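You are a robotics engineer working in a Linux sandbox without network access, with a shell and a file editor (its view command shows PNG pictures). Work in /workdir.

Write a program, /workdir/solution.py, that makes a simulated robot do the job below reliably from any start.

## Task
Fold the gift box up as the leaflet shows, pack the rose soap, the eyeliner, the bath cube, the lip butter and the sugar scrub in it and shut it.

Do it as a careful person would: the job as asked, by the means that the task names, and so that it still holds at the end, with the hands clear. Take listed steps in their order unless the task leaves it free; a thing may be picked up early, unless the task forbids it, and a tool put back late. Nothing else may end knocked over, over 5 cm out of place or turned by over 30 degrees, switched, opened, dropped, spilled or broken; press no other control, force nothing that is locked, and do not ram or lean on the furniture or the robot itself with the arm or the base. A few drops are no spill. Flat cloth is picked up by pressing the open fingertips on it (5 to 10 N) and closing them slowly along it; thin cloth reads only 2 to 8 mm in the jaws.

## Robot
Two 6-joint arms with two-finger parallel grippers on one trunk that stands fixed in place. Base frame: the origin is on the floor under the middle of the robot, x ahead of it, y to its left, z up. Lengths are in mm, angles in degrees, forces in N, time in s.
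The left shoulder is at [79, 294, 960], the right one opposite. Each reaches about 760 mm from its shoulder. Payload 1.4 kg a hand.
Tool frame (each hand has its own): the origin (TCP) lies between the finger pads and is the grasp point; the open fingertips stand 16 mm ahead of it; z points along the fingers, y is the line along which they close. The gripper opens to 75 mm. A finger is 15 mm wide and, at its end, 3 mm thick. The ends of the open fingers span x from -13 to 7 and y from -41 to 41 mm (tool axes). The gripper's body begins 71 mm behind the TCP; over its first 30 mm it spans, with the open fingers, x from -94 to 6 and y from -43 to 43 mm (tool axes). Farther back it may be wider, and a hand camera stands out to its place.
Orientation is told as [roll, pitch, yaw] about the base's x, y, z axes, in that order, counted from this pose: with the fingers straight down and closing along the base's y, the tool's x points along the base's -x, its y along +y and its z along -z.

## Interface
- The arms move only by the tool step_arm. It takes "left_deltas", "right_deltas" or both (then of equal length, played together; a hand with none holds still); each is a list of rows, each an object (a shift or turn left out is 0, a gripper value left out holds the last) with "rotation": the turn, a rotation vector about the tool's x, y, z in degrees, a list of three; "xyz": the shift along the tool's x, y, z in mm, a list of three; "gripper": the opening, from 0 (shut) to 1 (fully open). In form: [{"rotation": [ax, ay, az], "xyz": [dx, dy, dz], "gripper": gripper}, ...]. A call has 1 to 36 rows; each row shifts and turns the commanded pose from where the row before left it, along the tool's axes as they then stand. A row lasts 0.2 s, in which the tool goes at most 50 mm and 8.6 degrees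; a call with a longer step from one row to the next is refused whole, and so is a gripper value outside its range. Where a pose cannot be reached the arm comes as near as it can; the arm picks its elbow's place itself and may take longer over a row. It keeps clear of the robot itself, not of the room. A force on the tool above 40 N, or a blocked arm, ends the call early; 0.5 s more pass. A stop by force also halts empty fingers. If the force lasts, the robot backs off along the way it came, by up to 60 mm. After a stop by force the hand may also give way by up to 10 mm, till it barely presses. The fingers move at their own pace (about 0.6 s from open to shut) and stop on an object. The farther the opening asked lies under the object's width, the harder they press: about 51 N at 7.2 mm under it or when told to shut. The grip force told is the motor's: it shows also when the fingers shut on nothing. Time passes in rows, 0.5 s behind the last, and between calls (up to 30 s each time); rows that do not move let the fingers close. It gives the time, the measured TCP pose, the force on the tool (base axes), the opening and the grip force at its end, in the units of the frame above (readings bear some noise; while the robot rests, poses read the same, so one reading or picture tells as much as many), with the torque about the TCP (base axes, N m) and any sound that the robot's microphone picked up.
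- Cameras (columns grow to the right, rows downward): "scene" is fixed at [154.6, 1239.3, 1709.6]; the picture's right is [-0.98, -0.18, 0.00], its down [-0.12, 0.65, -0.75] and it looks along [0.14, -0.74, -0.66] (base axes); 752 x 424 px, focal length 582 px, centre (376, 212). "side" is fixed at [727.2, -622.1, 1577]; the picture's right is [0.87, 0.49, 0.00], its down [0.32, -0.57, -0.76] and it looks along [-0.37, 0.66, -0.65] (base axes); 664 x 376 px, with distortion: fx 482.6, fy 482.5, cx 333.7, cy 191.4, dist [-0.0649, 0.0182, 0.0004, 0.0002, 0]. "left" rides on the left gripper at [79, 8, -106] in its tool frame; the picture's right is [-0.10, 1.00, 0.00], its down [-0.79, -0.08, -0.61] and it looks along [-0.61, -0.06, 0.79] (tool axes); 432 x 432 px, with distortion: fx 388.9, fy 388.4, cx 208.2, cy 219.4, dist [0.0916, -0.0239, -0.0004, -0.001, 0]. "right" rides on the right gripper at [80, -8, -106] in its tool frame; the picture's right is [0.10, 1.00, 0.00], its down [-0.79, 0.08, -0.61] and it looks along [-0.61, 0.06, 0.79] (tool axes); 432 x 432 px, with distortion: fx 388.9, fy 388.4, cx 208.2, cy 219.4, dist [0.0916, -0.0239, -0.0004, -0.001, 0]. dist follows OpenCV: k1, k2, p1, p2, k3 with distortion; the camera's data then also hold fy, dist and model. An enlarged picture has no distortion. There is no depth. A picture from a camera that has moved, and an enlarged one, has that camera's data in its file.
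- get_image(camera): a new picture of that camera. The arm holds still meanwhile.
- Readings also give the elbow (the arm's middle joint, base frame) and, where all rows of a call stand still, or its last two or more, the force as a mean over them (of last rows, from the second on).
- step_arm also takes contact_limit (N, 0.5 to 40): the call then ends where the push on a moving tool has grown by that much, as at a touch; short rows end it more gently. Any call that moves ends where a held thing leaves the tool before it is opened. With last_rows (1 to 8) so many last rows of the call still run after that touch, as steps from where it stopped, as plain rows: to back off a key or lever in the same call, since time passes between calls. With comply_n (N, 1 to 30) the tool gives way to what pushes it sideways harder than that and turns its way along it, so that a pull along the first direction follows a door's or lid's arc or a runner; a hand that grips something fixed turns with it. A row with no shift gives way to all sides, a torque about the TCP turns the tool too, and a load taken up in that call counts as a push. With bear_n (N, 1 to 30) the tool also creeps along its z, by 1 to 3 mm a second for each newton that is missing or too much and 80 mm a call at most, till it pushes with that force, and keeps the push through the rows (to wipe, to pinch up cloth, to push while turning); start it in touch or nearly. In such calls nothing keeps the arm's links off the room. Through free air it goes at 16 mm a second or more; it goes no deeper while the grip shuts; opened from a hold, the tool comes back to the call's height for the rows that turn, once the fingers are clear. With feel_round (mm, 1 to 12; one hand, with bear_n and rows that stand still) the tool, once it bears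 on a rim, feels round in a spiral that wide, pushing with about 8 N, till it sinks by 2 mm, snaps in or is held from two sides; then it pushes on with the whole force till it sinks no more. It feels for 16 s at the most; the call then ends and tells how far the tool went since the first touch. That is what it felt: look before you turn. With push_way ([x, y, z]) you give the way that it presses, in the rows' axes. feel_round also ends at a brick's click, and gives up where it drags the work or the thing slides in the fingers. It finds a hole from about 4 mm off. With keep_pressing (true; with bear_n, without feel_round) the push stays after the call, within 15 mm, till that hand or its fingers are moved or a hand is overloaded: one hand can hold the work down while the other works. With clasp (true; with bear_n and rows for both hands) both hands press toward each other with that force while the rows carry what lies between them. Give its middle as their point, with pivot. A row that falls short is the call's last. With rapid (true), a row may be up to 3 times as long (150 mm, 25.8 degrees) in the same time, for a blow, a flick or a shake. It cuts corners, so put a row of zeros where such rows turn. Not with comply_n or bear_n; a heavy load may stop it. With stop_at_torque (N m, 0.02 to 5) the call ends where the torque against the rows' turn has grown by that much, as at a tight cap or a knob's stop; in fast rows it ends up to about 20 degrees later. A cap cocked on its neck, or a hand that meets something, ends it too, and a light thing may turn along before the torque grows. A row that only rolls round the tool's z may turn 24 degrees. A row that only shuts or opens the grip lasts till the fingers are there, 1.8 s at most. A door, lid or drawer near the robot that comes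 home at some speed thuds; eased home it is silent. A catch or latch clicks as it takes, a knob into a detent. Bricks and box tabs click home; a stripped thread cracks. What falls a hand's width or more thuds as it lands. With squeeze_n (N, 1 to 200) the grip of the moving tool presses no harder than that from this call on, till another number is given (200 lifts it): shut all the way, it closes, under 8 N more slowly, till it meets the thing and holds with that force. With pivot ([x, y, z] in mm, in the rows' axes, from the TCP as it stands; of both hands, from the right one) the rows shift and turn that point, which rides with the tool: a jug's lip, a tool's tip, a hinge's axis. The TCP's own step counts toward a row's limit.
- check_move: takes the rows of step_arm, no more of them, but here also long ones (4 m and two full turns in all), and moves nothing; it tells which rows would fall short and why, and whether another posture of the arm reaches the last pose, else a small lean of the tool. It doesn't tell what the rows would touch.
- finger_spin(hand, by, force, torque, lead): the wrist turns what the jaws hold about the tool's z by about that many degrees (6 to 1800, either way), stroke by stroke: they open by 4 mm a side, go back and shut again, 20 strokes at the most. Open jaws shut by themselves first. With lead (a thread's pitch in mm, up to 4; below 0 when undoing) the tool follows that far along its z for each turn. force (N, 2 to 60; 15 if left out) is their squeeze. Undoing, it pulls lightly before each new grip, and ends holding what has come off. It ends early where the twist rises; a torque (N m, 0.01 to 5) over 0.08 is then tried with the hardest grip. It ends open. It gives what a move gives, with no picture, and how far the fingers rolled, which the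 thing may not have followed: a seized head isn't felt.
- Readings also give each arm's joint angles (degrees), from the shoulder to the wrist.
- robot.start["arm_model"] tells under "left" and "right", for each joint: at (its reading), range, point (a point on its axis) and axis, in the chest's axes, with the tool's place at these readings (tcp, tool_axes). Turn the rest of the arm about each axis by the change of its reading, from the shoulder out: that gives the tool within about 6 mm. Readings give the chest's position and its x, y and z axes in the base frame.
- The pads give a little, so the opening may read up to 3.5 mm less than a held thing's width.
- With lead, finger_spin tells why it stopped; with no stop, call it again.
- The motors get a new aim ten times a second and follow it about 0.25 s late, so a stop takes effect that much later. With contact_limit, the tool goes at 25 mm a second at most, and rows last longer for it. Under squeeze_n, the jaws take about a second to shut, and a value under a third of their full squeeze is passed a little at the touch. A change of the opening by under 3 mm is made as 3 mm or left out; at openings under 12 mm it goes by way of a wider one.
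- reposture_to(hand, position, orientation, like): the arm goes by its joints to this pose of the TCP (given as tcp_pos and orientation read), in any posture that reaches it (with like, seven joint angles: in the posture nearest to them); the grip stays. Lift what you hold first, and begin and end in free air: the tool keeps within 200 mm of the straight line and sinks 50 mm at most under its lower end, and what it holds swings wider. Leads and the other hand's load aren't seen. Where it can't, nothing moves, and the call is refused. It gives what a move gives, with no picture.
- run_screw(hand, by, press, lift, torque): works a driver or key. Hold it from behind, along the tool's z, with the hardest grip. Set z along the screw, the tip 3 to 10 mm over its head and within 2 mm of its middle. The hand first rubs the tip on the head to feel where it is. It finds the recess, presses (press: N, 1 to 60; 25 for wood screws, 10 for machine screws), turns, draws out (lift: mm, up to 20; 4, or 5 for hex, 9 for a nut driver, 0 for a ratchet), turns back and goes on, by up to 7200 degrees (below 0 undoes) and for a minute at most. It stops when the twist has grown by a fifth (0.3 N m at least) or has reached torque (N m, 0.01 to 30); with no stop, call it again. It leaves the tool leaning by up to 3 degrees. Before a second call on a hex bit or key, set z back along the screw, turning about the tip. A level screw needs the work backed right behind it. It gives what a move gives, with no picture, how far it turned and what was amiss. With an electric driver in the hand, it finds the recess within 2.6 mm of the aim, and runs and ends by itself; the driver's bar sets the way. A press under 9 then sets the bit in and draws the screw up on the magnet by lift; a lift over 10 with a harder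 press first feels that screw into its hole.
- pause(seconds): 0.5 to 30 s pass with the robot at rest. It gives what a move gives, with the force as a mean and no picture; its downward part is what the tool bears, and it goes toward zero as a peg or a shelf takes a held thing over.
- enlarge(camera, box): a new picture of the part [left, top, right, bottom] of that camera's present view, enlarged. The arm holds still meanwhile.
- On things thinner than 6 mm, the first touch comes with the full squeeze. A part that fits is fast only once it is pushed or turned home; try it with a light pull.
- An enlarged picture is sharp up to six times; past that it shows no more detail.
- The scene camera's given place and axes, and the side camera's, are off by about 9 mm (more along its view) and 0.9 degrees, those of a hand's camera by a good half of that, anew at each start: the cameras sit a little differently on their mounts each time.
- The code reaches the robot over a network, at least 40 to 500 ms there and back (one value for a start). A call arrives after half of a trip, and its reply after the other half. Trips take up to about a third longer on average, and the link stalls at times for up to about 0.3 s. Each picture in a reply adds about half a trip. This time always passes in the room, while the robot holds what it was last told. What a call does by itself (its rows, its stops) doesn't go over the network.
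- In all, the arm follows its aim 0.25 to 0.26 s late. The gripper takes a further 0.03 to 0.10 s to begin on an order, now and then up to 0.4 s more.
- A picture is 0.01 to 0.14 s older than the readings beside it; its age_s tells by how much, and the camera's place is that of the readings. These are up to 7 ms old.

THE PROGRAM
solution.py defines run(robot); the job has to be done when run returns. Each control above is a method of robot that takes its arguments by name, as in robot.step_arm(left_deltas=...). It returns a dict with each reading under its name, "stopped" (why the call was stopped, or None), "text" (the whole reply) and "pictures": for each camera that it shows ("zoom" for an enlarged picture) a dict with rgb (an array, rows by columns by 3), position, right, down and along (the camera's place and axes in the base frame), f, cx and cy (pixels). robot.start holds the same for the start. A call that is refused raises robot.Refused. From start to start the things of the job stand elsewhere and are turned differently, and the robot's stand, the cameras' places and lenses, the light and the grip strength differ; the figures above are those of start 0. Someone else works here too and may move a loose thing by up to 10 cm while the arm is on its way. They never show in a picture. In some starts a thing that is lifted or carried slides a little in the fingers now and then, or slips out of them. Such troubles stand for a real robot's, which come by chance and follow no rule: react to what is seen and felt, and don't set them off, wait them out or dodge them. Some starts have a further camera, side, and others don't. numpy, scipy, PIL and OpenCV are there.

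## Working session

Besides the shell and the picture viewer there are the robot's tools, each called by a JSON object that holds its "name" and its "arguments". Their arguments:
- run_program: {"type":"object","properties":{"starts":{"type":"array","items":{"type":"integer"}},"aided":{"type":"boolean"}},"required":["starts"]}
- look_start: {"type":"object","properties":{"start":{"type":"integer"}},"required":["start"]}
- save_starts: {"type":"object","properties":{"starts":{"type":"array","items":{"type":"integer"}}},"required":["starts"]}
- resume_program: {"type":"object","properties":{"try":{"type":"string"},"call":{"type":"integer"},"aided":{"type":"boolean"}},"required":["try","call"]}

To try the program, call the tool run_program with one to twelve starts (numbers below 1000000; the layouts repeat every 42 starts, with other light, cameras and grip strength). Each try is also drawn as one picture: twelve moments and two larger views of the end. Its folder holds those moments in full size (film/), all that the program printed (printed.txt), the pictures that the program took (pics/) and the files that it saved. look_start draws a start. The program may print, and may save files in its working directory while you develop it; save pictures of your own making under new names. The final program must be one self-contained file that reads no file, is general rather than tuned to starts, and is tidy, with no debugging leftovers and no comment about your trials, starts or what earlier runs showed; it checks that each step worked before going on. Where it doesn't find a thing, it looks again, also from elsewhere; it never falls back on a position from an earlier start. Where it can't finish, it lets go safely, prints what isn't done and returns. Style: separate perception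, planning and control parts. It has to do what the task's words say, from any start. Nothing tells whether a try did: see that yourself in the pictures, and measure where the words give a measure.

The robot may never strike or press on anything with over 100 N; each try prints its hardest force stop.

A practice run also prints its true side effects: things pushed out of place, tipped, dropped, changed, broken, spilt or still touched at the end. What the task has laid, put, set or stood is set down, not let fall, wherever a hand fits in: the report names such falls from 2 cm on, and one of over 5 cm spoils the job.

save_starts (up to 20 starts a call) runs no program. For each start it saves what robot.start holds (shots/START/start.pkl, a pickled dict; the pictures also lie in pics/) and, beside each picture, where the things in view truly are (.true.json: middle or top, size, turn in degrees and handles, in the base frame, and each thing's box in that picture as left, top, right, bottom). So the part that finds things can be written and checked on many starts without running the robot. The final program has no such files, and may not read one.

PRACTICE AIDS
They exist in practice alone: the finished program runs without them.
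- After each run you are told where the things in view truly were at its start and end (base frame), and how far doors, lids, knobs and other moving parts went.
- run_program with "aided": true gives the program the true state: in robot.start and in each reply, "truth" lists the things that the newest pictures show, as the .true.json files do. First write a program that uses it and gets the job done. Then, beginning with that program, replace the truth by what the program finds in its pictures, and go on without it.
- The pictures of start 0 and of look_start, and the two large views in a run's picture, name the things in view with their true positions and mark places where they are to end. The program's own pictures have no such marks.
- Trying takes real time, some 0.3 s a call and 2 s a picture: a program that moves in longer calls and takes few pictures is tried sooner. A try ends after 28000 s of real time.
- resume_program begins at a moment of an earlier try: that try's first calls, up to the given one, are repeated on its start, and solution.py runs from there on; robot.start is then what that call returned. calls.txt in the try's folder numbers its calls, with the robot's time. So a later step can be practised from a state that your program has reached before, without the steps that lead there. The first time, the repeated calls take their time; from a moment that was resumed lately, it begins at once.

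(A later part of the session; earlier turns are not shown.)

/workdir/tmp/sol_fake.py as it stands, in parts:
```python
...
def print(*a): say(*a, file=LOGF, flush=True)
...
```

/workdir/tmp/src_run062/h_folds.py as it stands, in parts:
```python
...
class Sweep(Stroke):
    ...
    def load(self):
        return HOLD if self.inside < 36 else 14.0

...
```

```bash
cd /workdir; for d in runs/05[378]_* runs/06[12]_*; do echo $d $(grep -h "^MARK" $d/log.txt | grep -o "top=[0-9]*" | tr '\n' ' '); done
```

```text
runs/053_start45 top=3 top=80 top=80 top=80 top=80 top=79
runs/053_start46 top=79 top=79 top=79 top=79 top=79
runs/053_start47 top=82 top=82 top=81 top=81
runs/053_start48 top=9 top=9
runs/053_start49 top=88 top=88 top=88 top=88
runs/053_start50 top=87 top=87 top=87 top=87 top=86
runs/053_start51 top=82 top=82 top=82 top=82
runs/053_start52 top=82 top=82 top=82 top=82 top=82
runs/053_start57 top=88 top=88 top=88 top=88 top=88
runs/053_start58 top=82 top=81 top=81 top=81
runs/053_start59 top=80 top=80 top=80 top=80 top=80
runs/053_start61 top=87 top=87 top=87 top=86
runs/057_start60 top=80 top=80 top=80 top=80
runs/057_start62 top=2 top=89 top=88 top=81 top=81 top=81
runs/057_start63 top=3 top=81 top=81 top=81 top=81 top=81
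runs/057_start64 top=88 top=88 top=81 top=81 top=81
runs/057_start66 top=81 top=81 top=81 top=81 top=81 top=81
runs/057_start67 top=78 top=78 top=78 top=78 top=78
runs/057_start69 top=82 top=82 top=82 top=82 top=82 top=82
runs/057_start70 top=86 top=86 top=86 top=86 top=86
runs/057_start71 top=86 top=86 top=86 top=86
runs/057_start72 top=2 top=82 top=82 top=82 top=82 top=82
runs/057_start73 top=84 top=84 top=84 top=84 top=84
runs/057_start74 top=88
runs/058_start102 top=87 top=87 top=87 top=87 top=87
runs/058_start108 top=12 top=86 top=86 top=86 top=86
runs/058_start111 top=89 top=89 top=86 top=86 top=86
runs/058_start116 top=85 top=85 top=85 top=85
runs/058_start121 top=87 top=87 top=87
runs/058_start76 top=89 top=88 top=88 top=88 top=88
runs/058_start78 top=86 top=84
runs/058_start80 top=88 top=88 top=88 top=88 top=88
runs/058_start81 top=88 top=88 top=88 top=88 top=88
runs/058_start82 top=86 top=86 top=86 top=86 top=86
runs/058_start83 top=86 top=86 top=86 top=86 top=86
runs/058_start85 top=89 top=89 top=89 top=89
runs/061_start505
runs/061_start515 top=88 top=88 top=88 top=88
runs/061_start516 top=85 top=85 top=85 top=85 top=85
runs/061_start518 top=86 top=86 top=86 top=86
runs/061_start520 top=88 top=88 top=88 top=88
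runs/061_start521 top=88 top=88 top=86 top=86 top=86
runs/061_start524 top=88 top=86 top=86 top=86
runs/061_start527 top=89 top=89 top=89 top=89
runs/061_start528 top=88 top=83 top=83
runs/061_start530 top=87 top=87 top=87 top=87
runs/061_start531 top=87 top=87 top=79 top=79 top=80
runs/061_start535 top=83 top=83 top=83 top=83 top=83
runs/062_start547 top=88 top=88 top=88 top=88 top=88
runs/062_start554 top=88 top=88 top=88 top=88 top=88
runs/062_start556 top=87 top=77 top=77 top=77
runs/062_start557 top=87 top=87 top=85 top=85
runs/062_start569 top=87 top=87 top=87 top=87
runs/062_start572 top=78 top=78 top=78
runs/062_start577 top=88 top=88 top=88 top=88 top=88
runs/062_start581 top=88 top=88 top=80 top=80 top=81
runs/062_start583 top=88 top=88 top=88 top=88 top=88
runs/062_start584 top=86 top=86 top=86 top=86
runs/062_start585 top=87 top=84 top=84 top=84
runs/062_start589 top=86 top=86 top=86 top=86
```

```bash
cd /workdir; for d in runs/062_start572 runs/062_start556 runs/057_start67 runs/053_start46; do echo == $d; grep -n "click" -B3 -A4 $d/log.txt | cut -c1-200 | head -30; done
```

```text
== runs/062_start572
314-  touch #432 t833 l [ 73.  -79.2  61.2] tilt0.2 F [ 3 -2  9] w0.0/0 g39 | 384,97,2 fro=90 inn=120 lbe=86 lfe=90 ls=88 rbe=84 rfe=90 rs=88 top=59
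315-  lock #433 t834 l [ 73.9 -80.   61.2] tilt0.1 F [ 1 -1 14] w0.0/0 g39 | 384,97,2 fro=90 inn=120 lbe=86 lfe=90 ls=88 rbe=84 rfe=90 rs=88 top=60
316-  lock #434 t836 l [ 73.  -78.8  59.9] tilt-0.3 F [ 0  0 24] w0.0/0 g38 | 384,97,2 fro=90 inn=120 lbe=86 lfe=90 ls=88 rbe=84 rfe=90 rs=88 top=60
317:  SOUND 435 ['heard: click, click']
318-  grip #435 t837 r [-44.8 -88.3  16.5] tilt1.2 F [0 0 1] w13.7/13 g1 | 383,96,2 fro=90 inn=101 lbe=86 lfe=90 ls=89 rbe=84 rfe=90 rs=89 top=80
319-  grip #436 t839 r [-45.3 -87.4  16.7] tilt1.6 F [0 0 1] w8.9/0 g55 | 382,95,3 fro=90 inn=101 lbe=86 lfe=90 ls=89 rbe=84 rfe=90 rs=89 top=80
320-  lock #437 t840 l [ 72.3 -78.7  56.7] tilt-0.6 F [ 0  1 27] w0.0/0 g39 | 382,95,3 fro=90 inn=101 lbe=86 lfe=90 ls=89 rbe=84 rfe=90 rs=89 top=80
321-  grip #438 t842 r [-48.  -91.9  15.6] tilt2.2 F [1 2 0] w13.0/13 g1 | 380,93,4 fro=90 inn=100 lbe=86 lfe=90 ls=89 rbe=84 rfe=90 rs=89 top=80
== runs/062_start556
301-  grip #386 t828 r [-40.2 -81.6  22.9] tilt0.4 F [-1  1  3] w12.5/13 g1 | 411,219,0 fro=90 inn=106 lbe=87 lfe=90 ls=88 rbe=79 rfe=90 rs=88 top=70
302-  grip #387 t830 r [-40.1 -82.1  22.9] tilt0.3 F [0 3 6] w8.4/0 g55 | 411,220,0 fro=90 inn=107 lbe=87 lfe=90 ls=88 rbe=79 rfe=90 rs=88 top=73
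303-  lock #388 t832 l [ 70.7 -77.4  53.8] tilt-0.1 F [ 0 -2 29] w0.0/0 g43 | 411,220,0 fro=90 inn=107 lbe=87 lfe=90 ls=88 rbe=79 rfe=90 rs=88 top=73
304:  SOUND 389 ['heard: click, click']
305-  grip #389 t833 r [-40.9 -85.4  20. ] tilt0.7 F [ 0 -1  1] w12.5/13 g0 | 411,219,1 fro=90 inn=92 lbe=87 lfe=90 ls=89 rbe=79 rfe=90 rs=89 top=88
306-  grip #390 t835 r [-40.3 -84.4  19.8] tilt0.9 F [0 2 1] w8.7/0 g55 | 410,218,1 fro=90 inn=92 lbe=87 lfe=90 ls=89 rbe=79 rfe=90 rs=89 top=88
307-  insist #391 t837 l [ 69.2 -77.8 123.6] tilt-0.3 F [ 0  0 -1] w0.0/0 g42 | 410,218,1 fro=90 inn=92 lbe=87 lfe=90 ls=89 rbe=79 rfe=90 rs=89 top=89
308-  insist #393 t843 r [-40.6 -79.1  91.3] tilt0.8 F [-2 -3 -1] w38.9/39 g0 | 410,218,1 fro=90 inn=92 lbe=87 lfe=90 ls=89 rbe=79 rfe=90 rs=89 top=87
== runs/057_start67
272-  touch #357 t816 l [ 73.7 -80.5  61.7] tilt0.4 F [ 3 -3  8] w0.0/0 g39 | 399,133,1 fro=90 inn=120 lbe=86 lfe=90 ls=88 rbe=83 rfe=90 rs=88 top=60
273-  lock #358 t818 l [ 72.6 -83.1  61.2] tilt0.1 F [ 3 -1 12] w0.0/0 g39 | 399,133,1 fro=90 inn=120 lbe=86 lfe=90 ls=88 rbe=83 rfe=90 rs=88 top=60
274-  lock #359 t820 l [ 73.5 -83.2  61.7] tilt-0.4 F [-1  3 21] w0.0/0 g38 | 399,133,1 fro=90 inn=120 lbe=86 lfe=90 ls=88 rbe=83 rfe=90 rs=88 top=60
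275:  SOUND 360 ['heard: click, click']
276-  grip #360 t822 r [-41.2 -90.7  19. ] tilt1.2 F [0 0 2] w13.7/13 g1 | 398,132,1 fro=90 inn=100 lbe=86 lfe=90 ls=89 rbe=83 rfe=90 rs=89 top=80
277-  grip #361 t824 r [-41.9 -89.1  18.7] tilt1.3 F [-1  0  1] w8.8/0 g50 | 396,131,2 fro=90 inn=100 lbe=86 lfe=90 ls=89 rbe=83 rfe=90 rs=89 top=80
278-  insist #362 t826 l [ 70.  -81.3 132.7] tilt-0.5 F [-5  4  0] w0.0/0 g39 | 397,131,2 fro=90 inn=100 lbe=86 lfe=90 ls=89 rbe=83 rfe=90 rs=89 top=80
279-  insist #364 t833 r [-42.7 -95.1  88.4] tilt3.1 F [ 0  0 -1] w38.9/39 g0 | 397,131,2 fro=90 inn=101 lbe=86 lfe=90 ls=89 rbe=83 rfe=90 rs=89 top=78
== runs/053_start46
271-  touch #338 t766 l [ 73.9 -79.5  61.4] tilt0.3 F [ 4 -3 10] w0.0/0 g43 | 393,133,1 fro=90 inn=121 lbe=86 lfe=90 ls=88 rbe=85 rfe=90 rs=88 top=59
272-  lock #339 t768 l [ 74.5 -80.3  61.2] tilt0.1 F [-1  3 10] w0.0/0 g43 | 393,133,1 fro=90 inn=121 lbe=86 lfe=90 ls=88 rbe=85 rfe=90 rs=88 top=59
273-  lock #340 t770 l [ 73.6 -79.2  60.4] tilt0.0 F [ 0 -1 23] w0.0/0 g43 | 393,133,1 fro=90 inn=120 lbe=86 lfe=90 ls=88 rbe=85 rfe=90 rs=88 top=59
274:  SOUND 341 ['heard: click, click']
275-  grip #341 t771 r [-40.6 -84.2  20.4] tilt-0.1 F [1 5 0] w13.6/13 g1 | 392,132,1 fro=90 inn=100 lbe=86 lfe=90 ls=89 rbe=85 rfe=90 rs=89 top=81
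276-  grip #342 t773 r [-41.  -84.7  20.2] tilt0.2 F [0 1 0] w8.8/0 g59 | 391,131,2 fro=90 inn=100 lbe=86 lfe=90 ls=89 rbe=85 rfe=90 rs=89 top=81
277-  insist #343 t775 l [ 74.7 -76.5 131.1] tilt0.0 F [-4  3 -1] w0.0/0 g42 | 391,131,2 fro=90 inn=100 lbe=86 lfe=90 ls=89 rbe=85 rfe=90 rs=89 top=81
278-  STOP 344 None ['right hand out of reach, approached as far as the arm can: row 7 (row 7: the arm would meet the other arm; short by 12.0 mm and 0.0 degrees)']
```

```bash
cd /workdir && cat dev2/harness.py dev2/common.py dev2/all.py; ls runs/062_start556; head -c 1500 runs/062_start556/calls.txt
```

```text
# ---------------- dev harness ----------------
import pickle, time, traceback, sys
np.set_printoptions(precision=1, suppress=True, linewidth=200)
LOGF = open('log.txt', 'w'); say = print
def print(*a): say(*a, file=LOGF, flush=True)
DEV = dict(calls=0, views=[], marks={}, log=[], truth={})
def tname(n): return n.replace('gift box ','').replace(' wall','').replace('wall ','').replace('lid wing','wing').replace('lid flap','tuck')
def short(n): return ''.join(w[0] for w in n.split()) if ' ' in n else n[:3]
_call0 = Hands._call
def _call(self, tool, **a):
    if self.reading['time'] > 3200: raise RuntimeError('dev time limit')
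    r = _call0(self, tool, **a); DEV['calls'] += 1
    for t in r.get('truth') or []: DEV['truth'][tname(t['name'])] = dict(t, call=DEV['calls'])
    DEV['log'].append(dict(call=DEV['calls'], tool=tool, r={k: v for k, v in self.reading.items() if k not in ('pictures', 'arm_model')}))
    if r.get('stopped') or 'out of reach' in r.get('text', ''): print('  STOP', DEV['calls'], str(r['stopped'])[:90], [x[:150] for x in r['text'].split('\n') if 'reach' in x])
    snd = [x for x in r.get('text', '').split('\n') if any(w in x.lower() for w in ('sound', 'click', 'thud', 'heard'))]
    if snd: print('  SOUND', DEV['calls'], snd)
    return r
Hands._call = _call
def tangles(): return {n: t['now'] for n, t in DEV['truth'].items() if 'now' in t}
def tplace():
    g = DEV['truth'].get('gift box'); return np.array([*g['centre'][:2], g['yaw']]) if g else np.zeros(3)
def tstr():
    g = DEV['truth'].get('gift box')
    if not g: return ''
    return '%d,%d,%d%s ' % (*tplace(), ' T%d' % g['tilt'] if g['tilt'] else '') + ' '.join('%s=%.0f%s' % (short(n), a, '' if DEV['truth'][n]['call'] == DEV['calls'] else '?') for n, a in sorted(tangles().items()) if abs(a) > 1.5 and (DEV['truth'][n]['call'] == DEV['calls'] or VERBOSE > 1))
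def show(job, side, tag=''):
    h = job.hands; P = h.pose(side); p = job.box.local(P.point); y = P.axes[:, 1]
    print(' ', tag, '#%d t%.0f' % (DEV['calls'], h.reading['time']), side[0], p, 'tilt%.1f' % np.degrees(np.arcsin(y[2] * np.sign(y @ (P.point - job.box.centre)))), 'F', np.round(h.reading[side + '_wrist_force']).astype(int), 'w%.1f/%.0f g%.0f' % (h.width(side), h.jaws[side], h.reading[side + '_grip_force']), '|', tstr())
VERBOSE = 1
JOB = []
_follow0 = Hands.follow
def _follow(self, ways, **k):
    r = _follow0(self, ways, **k)
    if JOB and VERBOSE > 0 and max(map(len, ways.values())) > 2:
        for side in ways: show(JOB[0], side, sys._getframe(1).f_code.co_name[:6])
    return r
Hands.follow = _follow
_play0 = Hands._play
def _play(self, ways, **k):
    r = _play0(self, ways, **k)
    if not r and 'body' in self.reading['text']:
        for side, w in ways.items():
            d = np.array([beyond_trunk(arm_spheres(side, a, o))[~UPPER_ARM] - RADII[~UPPER_ARM] for a, o in w]); i = d.min(0).argmin()
            print('   trunk', d.min(1), 'sphere', (SPHERE_CENTRE[~UPPER_ARM][i] - ZERO_HAND.point) @ ZERO_HAND.axes, SPHERE_LINK[~UPPER_ARM][i], 'aim', w[-1][0])
    return r
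Hands._play = _play
_view0 = Hands._view
def _view(self, name, picture):
    v = _view0(self, name, picture); v.call = DEV['calls']; v.meta = {k: x for k, x in picture.items() if k != 'rgb'}; v.jpg = cv2.imencode('.png', picture['rgb'])[1]
    return v
Hands._view = _view
_update0 = Belief.update
def _update(self, view, *a, **k):
    rec = dict(call=view.call, name=view.name, meta=view.meta, png=view.jpg, postures=view.postures, openings=view.openings, mean=self.mean.copy(), cov=self.covariance.copy(), args=(a, k), group=DEV.get('group'), truth=copy.deepcopy(DEV['truth']))
    DEV['views'].append(rec); s = _update0(self, view, *a, **k); rec['after'] = self.mean.copy(); rec['share'] = s
    if VERBOSE > 0:
        T = tangles(); d = ' '.join('%s%+.0f' % (short(n), self.box[n] - T[n]) for n in T if n in INDEX and DEV['truth'][n]['call'] == DEV['calls'] and abs(self.box[n] - T[n]) > 4)
        print('  look #%d %s %.2f' % (view.call, view.name, s), self.box.place - tplace(), d)
    return s
Belief.update = _update
def mark(job, tag, quiet=False):
    h = job.hands
    DEV['marks'][DEV['calls']] = pickle.dumps(dict(tag=tag, mean=job.belief.mean, cov=job.belief.covariance, aims=h.aims, trims=h.trims, jaws=h.jaws, truth=DEV['truth'],
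        reading={k: v for k, v in h.reading.items() if k not in ('pictures', 'arm_model', 'truth')}, start=DEV['start'],
        gifts=[dict(vars(g)) for g in job.gifts], table=job.table and job.table.reaches, job={k: v for k, v in vars(job).items() if k not in ('belief', 'hands', 'gifts', 'table') and not callable(v)}))
    if quiet: return print('  mark', DEV['calls'])
    print('MARK', tag, DEV['calls'], 't%.0f' % h.reading['time'], 'wall%.0f cpu%.0f' % (time.time() - T0, time.process_time()), tstr())
T0 = time.time()
class _Start:
    def __init__(s, robot, start): s.robot, s.start, s.Refused = robot, start, robot.Refused
    def __getattr__(s, k): return getattr(s.robot, k)
def begin(robot, cls):
    if RESUME is None:
        st = robot.start
        DEV['start'] = {**{k: v for k, v in st.items() if k not in ('pictures', 'arm_model', 'truth')}, 'pictures': {n: {**p, 'rgb': p['rgb'].shape} for n, p in st['pictures'].items()}}
        for t in st.get('truth') or []: DEV['truth'][tname(t['name'])] = dict(t, call=0)
        return cls(robot)
    R = pickle.loads(RESUME[1]); DEV['calls'] = RESUME[0]; DEV['start'] = R['start']; DEV['truth'] = R['truth']
    job = cls(_Start(robot, {**R['start'], 'pictures': {n: {**p, 'rgb': np.zeros(p['rgb'], np.uint8)} for n, p in R['start']['pictures'].items()}}))
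    h = job.hands; h.reading.update(R['reading']); h.reading.update(robot.start); h.aims, h.trims, h.jaws = R['aims'], R['trims'], R['jaws']
    job.belief.mean, job.belief.covariance = R['mean'], R['cov']; vars(job).update(R['job'])
    job.table = Table.__new__(Table); job.table.reaches = R['table']
    for g, d in zip(job.gifts, R['gifts']): vars(g).update(d)
    return job
def true_gifts(job):
    for g in job.gifts:
        t = DEV['truth'].get(g.name)
        if t: g.place = np.array([*t['centre'][:2], t['yaw']]) + np.r_[(job.box.place - tplace())[:2], 0]; g.level = t['foot_top_z'][0]
def true_angles(job, spread=2):
    for n, a in tangles().items():
        if n in INDEX and abs(job.box[n] - a) > 1.5 and DEV['truth'][n]['call'] == DEV['calls']: job.belief.expect_angle(n, a, spread)
def dump():
    pickle.dump({k: DEV[k] for k in ('views', 'marks', 'log')}, open('dev.pkl', 'wb'))
def wrap_run(body, cls):
    def run(robot):
        try: JOB.append(begin(robot, cls)); body(JOB[0])
        except Exception: print(traceback.format_exc()); say(traceback.format_exc()[-300:])
        finally: dump()
    return run
def snap(job, name, tag, box=None):
    h = job.hands; r = h._call('enlarge', camera=name, box=box) if box else h._call('get_image', camera=name)
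    DEV['snaps'] = DEV.get('snaps', 0) + 1
    cv2.imwrite('s%03d_%s.png' % (DEV['snaps'], tag), r['pictures']['zoom' if box else name]['rgb'][..., ::-1])
def mstr(job, m):
    if isinstance(m, Stroke): return '%s %s a%.0f in%.0f top%d lean%d K%.1f' % (type(m).__name__, short(m.flap.creases[-1]), m.angle, m.inside, m.top, m.lean, job.world.stiffness(m.side, m.start))
    p = m.steps[0].pose; return '%s at %s z %s x %s c%.0f' % (m.side[0], job.box.local(p.point).astype(int), np.round(p.axes[:, 2] @ job.box.axes, 1), np.round(p.axes[:, 0] @ job.box.axes, 1), m.cost)
def hook(cls, name, before=None, after=None):
    f = getattr(cls, name)
    def g(job, *a, **k):
        t = time.process_time()
        if before: before(job, *a)
        r = f(job, *a, **k)
        if after: after(job, r, time.process_time() - t, *a)
        return r
    setattr(cls, name, g)
def fresh(): return {n: a for n, a in tangles().items() if n in INDEX and DEV['truth'][n]['call'] > DEV.get('since', 0)}
RESCUE = False
def _inspect(job):
    DEV['since'] = DEV['calls']; DEV['group'] = DEV['calls']; err = None
    try: _inspect0(job)
    except Trouble as e: err = e
    DEV['group'] = None; T = fresh(); bad = {n: job.box[n] - a for n, a in T.items() if abs(job.box[n] - a) > 7 and n not in ("top", "inner") and a > -3}; d = job.box.place - tplace()
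    print('SEEN', 'n%d' % sum(v['call'] > DEV['since'] for v in DEV['views']), '%d,%d,%d' % tuple(job.box.place), ' '.join('%s=%.0f' % (short(n), job.box[n]) + ('(%+.0f)' % (job.box[n] - T[n]) if abs(job.box[n] - T.get(n, job.box[n])) > 2 else '') for n in sorted(NAMES[1:]) if abs(job.box[n]) > 5 or n in bad))
    if T and (bad or err or np.abs(d).max() > 20):
        print('WRONG', err, bad, d)
        if RESCUE:
            for n, a in T.items():
                if n in bad or job.belief.spread(n) > 3: job.belief.expect_angle(n, a, 1.5)
            job.belief.expect(place=tplace() + getattr(job, 'off', 0), shift=3); job.look('scene'); job.look_well(job.idle, (220, 380)); err = None
    elif T: job.off = d
    if err: raise err
    if not job.busy: mark(job, 'seen', True)
_inspect0 = Worker.inspect; Worker.inspect = _inspect
_init0 = Trouble.__init__
def _tinit(self, *a): Exception.__init__(self, *a); print('TROUBLE', DEV['calls'], *a)
Trouble.__init__ = _tinit
TASKS = 'find_box find_gifts fold_sides fold_ears roll_front fold_lid_flaps raise_back pack shut'.split()
for _n in TASKS: hook(Folder, _n, after=lambda job, r, t, n=_n: mark(job, n))
hook(Folder, 'arrange', after=lambda job, r, t, p, work: print('PLAN', DEV['calls'], '%.0fs' % t, ' | '.join(mstr(job, m) for m in r)))
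hook(Folder, 'slide', before=lambda job, m: print('SLIDE', job.box.place, m.boxes[-1].place, m.work[:1], mstr(job, m)))
def gerr(job, g, place):
    t = DEV['truth'].get(g.name)
    return '' if not t or place is None else 'err %s tilt %s z%.0f' % (np.r_[place[:2] - t['centre'][:2] - getattr(job, 'off', np.zeros(3))[:2], 0 if g.round else wrap(place[2] - t['yaw'], 180)].astype(int), t['tilt'], t['foot_top_z'][0])
def _sight(job, r, t, g, view):
    print('  sight #%d' % view.call, view.name, short(g.name), '%.2f' % r[0], None if r[1] is None else r[1].astype(int), gerr(job, g, r[1]))
    DEV['views'].append(dict(call=view.call, name=view.name, meta=view.meta, png=view.jpg, postures=view.postures, openings=view.openings, mean=job.belief.mean.copy(), cov=job.belief.covariance.copy(), truth=copy.deepcopy(DEV['truth']), gift=g.name, leaflet=job.leaflet, found=r))
hook(Carrier, 'sight', after=_sight)
hook(Carrier, 'reach_for', after=lambda job, r, t, g, *a: print('CARRY', DEV['calls'], g.name, r[0].side, r[0].across, r[0].lean, g.place.astype(int), r[1].astype(int)))
hook(Carrier, 'carry', after=lambda job, *a: mark(job, 'carried', True))
hook(Hands, 'grip', after=lambda h, r, t, side, o: show(JOB[0], side, 'grip'))
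_run0 = run
def whole(skip=(), stop=None):
    def body(job):
        globals()['Folder'] = lambda robot: job
        for n in list(skip) + (TASKS[TASKS.index(stop):] if stop else []): setattr(job, n, lambda: None)
        _run0(job.hands.robot); print('END t%.0f' % job.hands.reading['time'], tstr())
    return wrap_run(body, Folder)
run = whole(TASKS[:2] if RESUME else ())
calls.txt
dev.pkl
film
film.png
log.txt
pics
printed.txt
solution.py
1 0.3 s get_image
2 0.7 s get_image
3 1.2 s get_image
4 1.6 s get_image
5 6.5 s step_arm
6 6.8 s get_image
7 12.9 s step_arm
8 13.3 s get_image
9 16.4 s step_arm
10 16.7 s get_image
11 20.0 s step_arm
12 20.4 s get_image
13 23.0 s step_arm
14 23.3 s get_image
15 30.1 s step_arm
16 30.4 s get_image
17 35.8 s step_arm
18 40.6 s step_arm
19 40.9 s get_image
20 46.1 s step_arm
21 46.5 s get_image
22 48.8 s step_arm
23 49.1 s get_image
24 52.2 s step_arm
25 52.5 s get_image
26 56.8 s step_arm
27 57.1 s get_image
28 61.8 s step_arm
29 62.1 s get_image
30 68.3 s step_arm
31 68.6 s enlarge
32 69.2 s get_image
33 70.1 s get_image
34 75.6 s step_arm
35 75.8 s get_image
36 76.3 s get_image
37 78.3 s step_arm
38 78.6 s get_image
39 79.1 s get_image
40 81.6 s step_arm
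41 81.9 s get_image
42 82.3 s get_image
43 85.0 s step_arm
44 85.3 s get_image
45 85.8 s get_image
46 90.3 s step_arm
47 90.6 s get_image
48 96.8 s step_arm
49 97.1 s get_image
50 98.6 s step_arm
51 100.3 s step_arm
52 107.2 s step_arm
53 110.9 s step_arm
54 114.3 s step_arm
55 114.6 s enlarge
56 117.4 s step_arm
57 117.6 s get_image
58 120.0 s step_arm
59 120.3 s get_image
60 121.9 s step_arm
61 122.9 s step_arm
62 124.0 s step_arm
63 125.6 s step_arm
64 132.5 s step_arm
65 135.4 s step_arm
66 138.8 s step_arm
67 139.1 s enlarge
68 142.6 s step_arm
69 142.9 s get_image
70 145.8 s step_arm
71 146.2 s get_image
72 147.8 s step_arm
73 148.8 s step_arm
74 150.4 s step_arm
75 157.3 s step_arm
76 159.7 s step_arm
77 163.1 s step_
```

```bash
cd /workdir && cat > tmp/t120.py <<'EOF'
import pickle,glob,sys,re,numpy as np
for d in sorted(glob.glob('runs/05[378]_*')+glob.glob('runs/06[12]_*')):
    try: L=pickle.load(open(d+'/dev.pkl','rb'))['log']
    except Exception as e: print(d,e); continue
    seq=[]
    for e in L:
        r=e['r'];T={t['name']:t for t in r.get('truth') or []}
        top=T.get('gift box wall top',{}).get('now');inn=T.get('gift box inner wall',{}).get('now')
        c=''.join(re.findall(r'heard:.*',r['text'])).count('click')
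        seq.append((e['call'],top,inn,c))
    out=[]
    for i,(call,top,inn,c) in enumerate(seq):
        if c: out.append('#%d x%d %s->%s'%(call,c,seq[i-1][1],top))
    tops=[s[1] for s in seq if s[1] is not None]
    print(d[5:],out,'end',tops[-1] if tops else None,flush=True)
EOF
python3 tmp/t120.py
```

```text
053_start45 ['#332 x2 59.5->81.3'] end 79.4
053_start46 ['#341 x2 59.1->80.9'] end 79.2
053_start47 ['#368 x2 60.3->82.9'] end 81.4
053_start48 [] end 8.6
053_start49 ['#441 x2 72.8->89.3'] end 87.9
053_start50 ['#451 x2 72.7->87.5'] end 86.5
053_start51 ['#472 x2 59.9->83.2'] end 81.6
053_start52 ['#438 x2 60.2->81.9'] end 81.6
053_start57 ['#350 x2 74.3->89.0'] end 87.6
053_start58 ['#426 x2 59.4->82.9'] end 81.2
053_start59 ['#384 x2 59.7->81.3'] end 79.5
053_start61 ['#360 x2 73.2->88.1'] end 86.5
057_start60 ['#495 x2 59.7->81.8'] end 80.0
057_start62 ['#319 x2 72.0->89.9'] end 80.8
057_start63 ['#386 x2 60.1->82.4'] end 80.7
057_start64 ['#442 x2 73.2->89.5'] end 81.4
057_start66 ['#375 x2 60.3->82.2'] end 80.8
057_start67 ['#360 x2 59.7->80.2'] end 78.3
057_start69 ['#409 x2 72.9->84.0'] end 82.5
057_start70 ['#330 x2 72.9->87.3'] end 86.4
057_start71 ['#332 x2 72.7->87.8'] end 86.2
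057_start72 ['#451 x2 60.3->83.0'] end 82.0
057_start73 ['#381 x2 60.3->83.6'] end 83.6
057_start74 ['#478 x2 73.1->89.3'] end 87.9
058_start102 ['#338 x2 74.1->87.8'] end 87.2
058_start108 ['#350 x2 73.3->87.6'] end 86.1
058_start111 ['#276 x2 73.5->89.2'] end 86.3
058_start116 ['#329 x2 60.1->80.7'] end 85.0
058_start121 ['#450 x2 72.4->88.1'] end 87.2
058_start76 ['#398 x2 72.2->89.4'] end 88.4
058_start78 ['#410 x2 72.5->87.3'] end 84.4
058_start80 ['#453 x2 71.9->88.7'] end 88.2
058_start81 ['#454 x2 73.9->88.9'] end 88.0
058_start82 ['#384 x2 72.0->87.2'] end 86.1
058_start83 ['#323 x2 72.5->87.3'] end 86.2
058_start85 ['#431 x2 73.9->90.3'] end 89.3
061_start505 [] end 0.2
061_start515 ['#376 x2 73.5->90.0'] end 88.4
061_start516 ['#355 x2 73.8->85.8'] end 84.9
061_start518 ['#422 x2 73.8->86.8'] end 86.1
061_start520 ['#425 x2 73.2->89.1'] end 87.9
061_start521 ['#421 x2 74.4->89.4'] end 86.5
061_start524 ['#347 x2 73.9->89.7'] end 85.6
061_start527 ['#418 x2 72.3->89.5'] end 88.8
061_start528 ['#398 x2 73.4->89.5'] end 84.5
061_start530 ['#460 x2 60.3->83.3'] end 87.2
061_start531 ['#380 x2 59.7->80.5'] end 79.6
061_start535 ['#430 x2 73.0->84.1'] end 83.0
062_start547 ['#549 x2 60.1->82.1'] end 88.2
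062_start554 ['#402 x2 73.3->89.3'] end 88.1
062_start556 ['#389 x2 72.8->88.1'] end 77.3
062_start557 ['#400 x2 72.3->88.1'] end 85.4
062_start569 ['#454 x2 59.9->81.3'] end 87.3
062_start572 ['#435 x2 59.6->79.6'] end 77.9
062_start577 ['#481 x2 74.6->89.9'] end 88.2
062_start581 ['#389 x2 69.9->89.7'] end 80.6
062_start583 ['#447 x2 72.9->88.6'] end 87.6
062_start584 ['#486 x2 72.6->86.1'] end 85.6
062_start585 ['#417 x2 74.5->87.4'] end 84.4
062_start589 ['#542 x2 69.3->86.9'] end 86.2
```

```bash
cd /workdir && cat > tmp/t121.py <<'EOF'
import pickle,glob,sys,re,numpy as np
for d in sys.argv[1:]:
    L=pickle.load(open('runs/'+d+'/dev.pkl','rb'))['log'];last=0;out=[]
    for e in L:
        r=e['r'];T={t['name']:t for t in r.get('truth') or []}
        top=T.get('gift box wall top',{}).get('now')
        if top is not None:
            if top>70 and abs(top-last)>1.5: out.append('#%d-%d %.0f'%(seen,e['call'],top));last=top
            seen=e['call']
    print(d,out)
EOF
python3 tmp/t121.py 062_start556 062_start581 062_start572 061_start531 061_start528 057_start62 057_start64; sed -n 318,330p runs/062_start572/log.txt | cut -c1-200; sed -n 308,420p runs/062_start556/log.txt | grep -n "SLIDE\|PLAN\|MARK\|top=" | cut -c1-210 | head -70
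```

```text
062_start556 ['#386-387 73', '#388-389 88', '#625-626 78']
062_start581 ['#385-386 70', '#388-389 90', '#529-530 86', '#545-546 80']
062_start572 ['#434-435 80', '#524-539 78']
061_start531 ['#379-380 80', '#382-383 87', '#536-537 79']
061_start528 ['#395-396 73', '#397-398 90', '#604-605 86', '#621-622 83']
057_start62 ['#316-317 72', '#318-319 90', '#480-481 87', '#495-496 81']
057_start64 ['#439-440 73', '#441-442 90', '#637-638 86', '#656-657 81']
  grip #435 t837 r [-44.8 -88.3  16.5] tilt1.2 F [0 0 1] w13.7/13 g1 | 383,96,2 fro=90 inn=101 lbe=86 lfe=90 ls=89 rbe=84 rfe=90 rs=89 top=80
  grip #436 t839 r [-45.3 -87.4  16.7] tilt1.6 F [0 0 1] w8.9/0 g55 | 382,95,3 fro=90 inn=101 lbe=86 lfe=90 ls=89 rbe=84 rfe=90 rs=89 top=80
  lock #437 t840 l [ 72.3 -78.7  56.7] tilt-0.6 F [ 0  1 27] w0.0/0 g39 | 382,95,3 fro=90 inn=101 lbe=86 lfe=90 ls=89 rbe=84 rfe=90 rs=89 top=80
  grip #438 t842 r [-48.  -91.9  15.6] tilt2.2 F [1 2 0] w13.0/13 g1 | 380,93,4 fro=90 inn=100 lbe=86 lfe=90 ls=89 rbe=84 rfe=90 rs=89 top=80
  grip #439 t843 r [-49.  -90.9  15.5] tilt2.1 F [ 0  0 -1] w9.1/0 g55 | 380,93,5 fro=90 inn=100 lbe=86 lfe=90 ls=89 rbe=84 rfe=90 rs=89 top=80
  insist #440 t845 l [ 67.8 -77.4 128.2] tilt-0.9 F [ 3 -2 -1] w0.0/0 g39 | 381,93,4 fro=90 inn=100 lbe=86 lfe=90 ls=89 rbe=84 rfe=90 rs=89 top=80
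  insist #443 t853 r [-51.3 -92.8  84.7] tilt3.2 F [-1 -1 -1] w38.9/39 g0 | 382,93,3 fro=90 inn=101 lbe=86 lfe=90 ls=89 rbe=84 rfe=90 rs=89 top=78
  look #444 scene 0.96 [ 6.3 -5.  -0.1] top+12 inn-11
  look #446 right 0.89 [ 5.9 -4.2 -0.1] top+12 inn-11
  look #448 right 0.82 [ 5.3 -5.  -0.2] top+12 inn-11
  look #450 left 0.91 [ 5.7 -5.3 -0.3] top+12 inn-11
  look #452 right 0.89 [ 5.7 -4.9 -0.2] 
SEEN n5 387,88,2 fro=89 inn=90(-11) lbe=86 lfe=88 ls=90 rbe=84 rfe=88 rs=89 top=91(+12)
1:  insist #393 t843 r [-40.6 -79.1  91.3] tilt0.8 F [-2 -3 -1] w38.9/39 g0 | 410,218,1 fro=90 inn=92 lbe=87 lfe=90 ls=89 rbe=79 rfe=90 rs=89 top=87
5:SEEN n3 412,220,0 fro=90 inn=89(-3) lbe=88 lfe=88 ls=90 rbe=79 rfe=88 rs=90 top=90(+3)
7:MARK roll_front 398 t852 wall2004 cpu165 410,218,1 fro=90 inn=92 lbe=87 lfe=90 ls=89 top=87
8:SLIDE [412.1 220.1   0.8] [415. 180. -10.] ('right side',) l at [81 34 23] z [ 0. -0. -1.] x [ 0.  1. -0.] c1
9:  insist #402 t876 l [ 88.5 -18.9  25.1] tilt-0.1 F [-3  1  1] w2.6/0 g18 | 412,178,-10 fro=90 inn=92 lbe=87 ls=89 rbe=79 rfe=90 rs=89 top=87
10:  insist #403 t878 l [ 87.8 -18.   95. ] tilt-0.2 F [-1  1  0] w28.4/29 g0 | 412,178,-10 fro=90 inn=92 lbe=87 ls=89 rbe=79 rfe=90 rs=89 top=87
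13:SEEN n2 414,181,-9 fro=90 inn=89(-3) lbe=88 lfe=88 ls=91 rbe=79 rfe=88 rs=90 top=91(+4)
15:PLAN 406 9s Pry lw a1 in3 top30 lean0 K2.0
24:SEEN n2 413,180,-9 fro=90 inn=89(-3) lbe=87 lfe=88 ls=90 lw=12 rbe=79 rfe=88 rs=90 top=91(+4)
26:PLAN 418 0s Pry lw a12 in3 top30 lean0 K2.0
35:SEEN n2 414,181,-9 fro=90 inn=89(-4) lbe=87 lfe=88 ls=91 lw=17 rbe=79 rfe=88 rs=89 top=91(+4)
37:PLAN 429 0s Pry lw a17 in3 top30 lean0 K2.0
46:SEEN n2 413,180,-10 fro=90 inn=88(-4) lbe=88 lfe=88 ls=90 lw=19 rbe=79 rfe=88 rs=89 top=91(+4)
48:PLAN 439 1s Pry lw a19 in3 top30 lean0 K2.2
57:SEEN n2 415,180,-10 fro=90 inn=88 lbe=88 lfe=88 ls=90 lw=19 rbe=79 rfe=88 rs=89 top=92(+5)
59:PLAN 449 6s Pry lw a19 in3 top30 lean0 K2.2
68:SEEN n2 416,180,-11 fro=90 inn=88(-4) lbe=88 lfe=88 ls=90 lw=27 rbe=79 rfe=88 rs=89 top=92(+5)
70:PLAN 461 5s Pry lw a27 in3 top30 lean0 K2.1
79:SEEN n2 417,180,-10 fro=90 inn=88(-4) lbe=87 lfe=88 ls=90 lw=31 rbe=79 rfe=88 rs=90 top=92(+5)
81:PLAN 472 2s Sweep lw a31 in29 top30 lean0 K2.3
89:SEEN n2 417,180,-10 fro=90 inn=88 lbe=88 lfe=88 ls=90 lw=75 rbe=79 rfe=88 rs=90 top=92(+5)
91:SLIDE [417.6 181.  -10.8] [415.  90.  10.] ('right side',) l at [81 34 23] z [-0. -0. -1.] x [ 0.  1. -0.] c1
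92:  insist #486 t1096 l [ 76.2 -27.   24.9] tilt-0.1 F [ 4 -1  0] w2.6/0 g18 | 411,90,10 fro=90 inn=92 lbe=87 ls=89 rbe=78 rfe=90 rs=89 top=87
93:  insist #487 t1099 l [ 73.  -26.9  95.2] tilt-0.2 F [-2  0 -1] w28.4/29 g0 | 411,90,10 fro=90 inn=92 lbe=87 ls=89 rbe=78 rfe=90 rs=89 top=87
96:SEEN n2 412,92,9 fro=90 inn=87(-5) lbe=87 lfe=88 ls=90 lw=75 rbe=79 rfe=88 rs=90 top=93(+6)
98:PLAN 490 3s Sweep lw a75 in49 top35 lean0 K3.4
106:SEEN n2 412,92,9 fro=90 inn=87 lbe=88 lfe=88 ls=90 lw=97 rbe=79 rfe=88 rs=90 top=93(+6)
108:PLAN 502 0s Pry rw a0 in3 top50 lean0 K1.3
```

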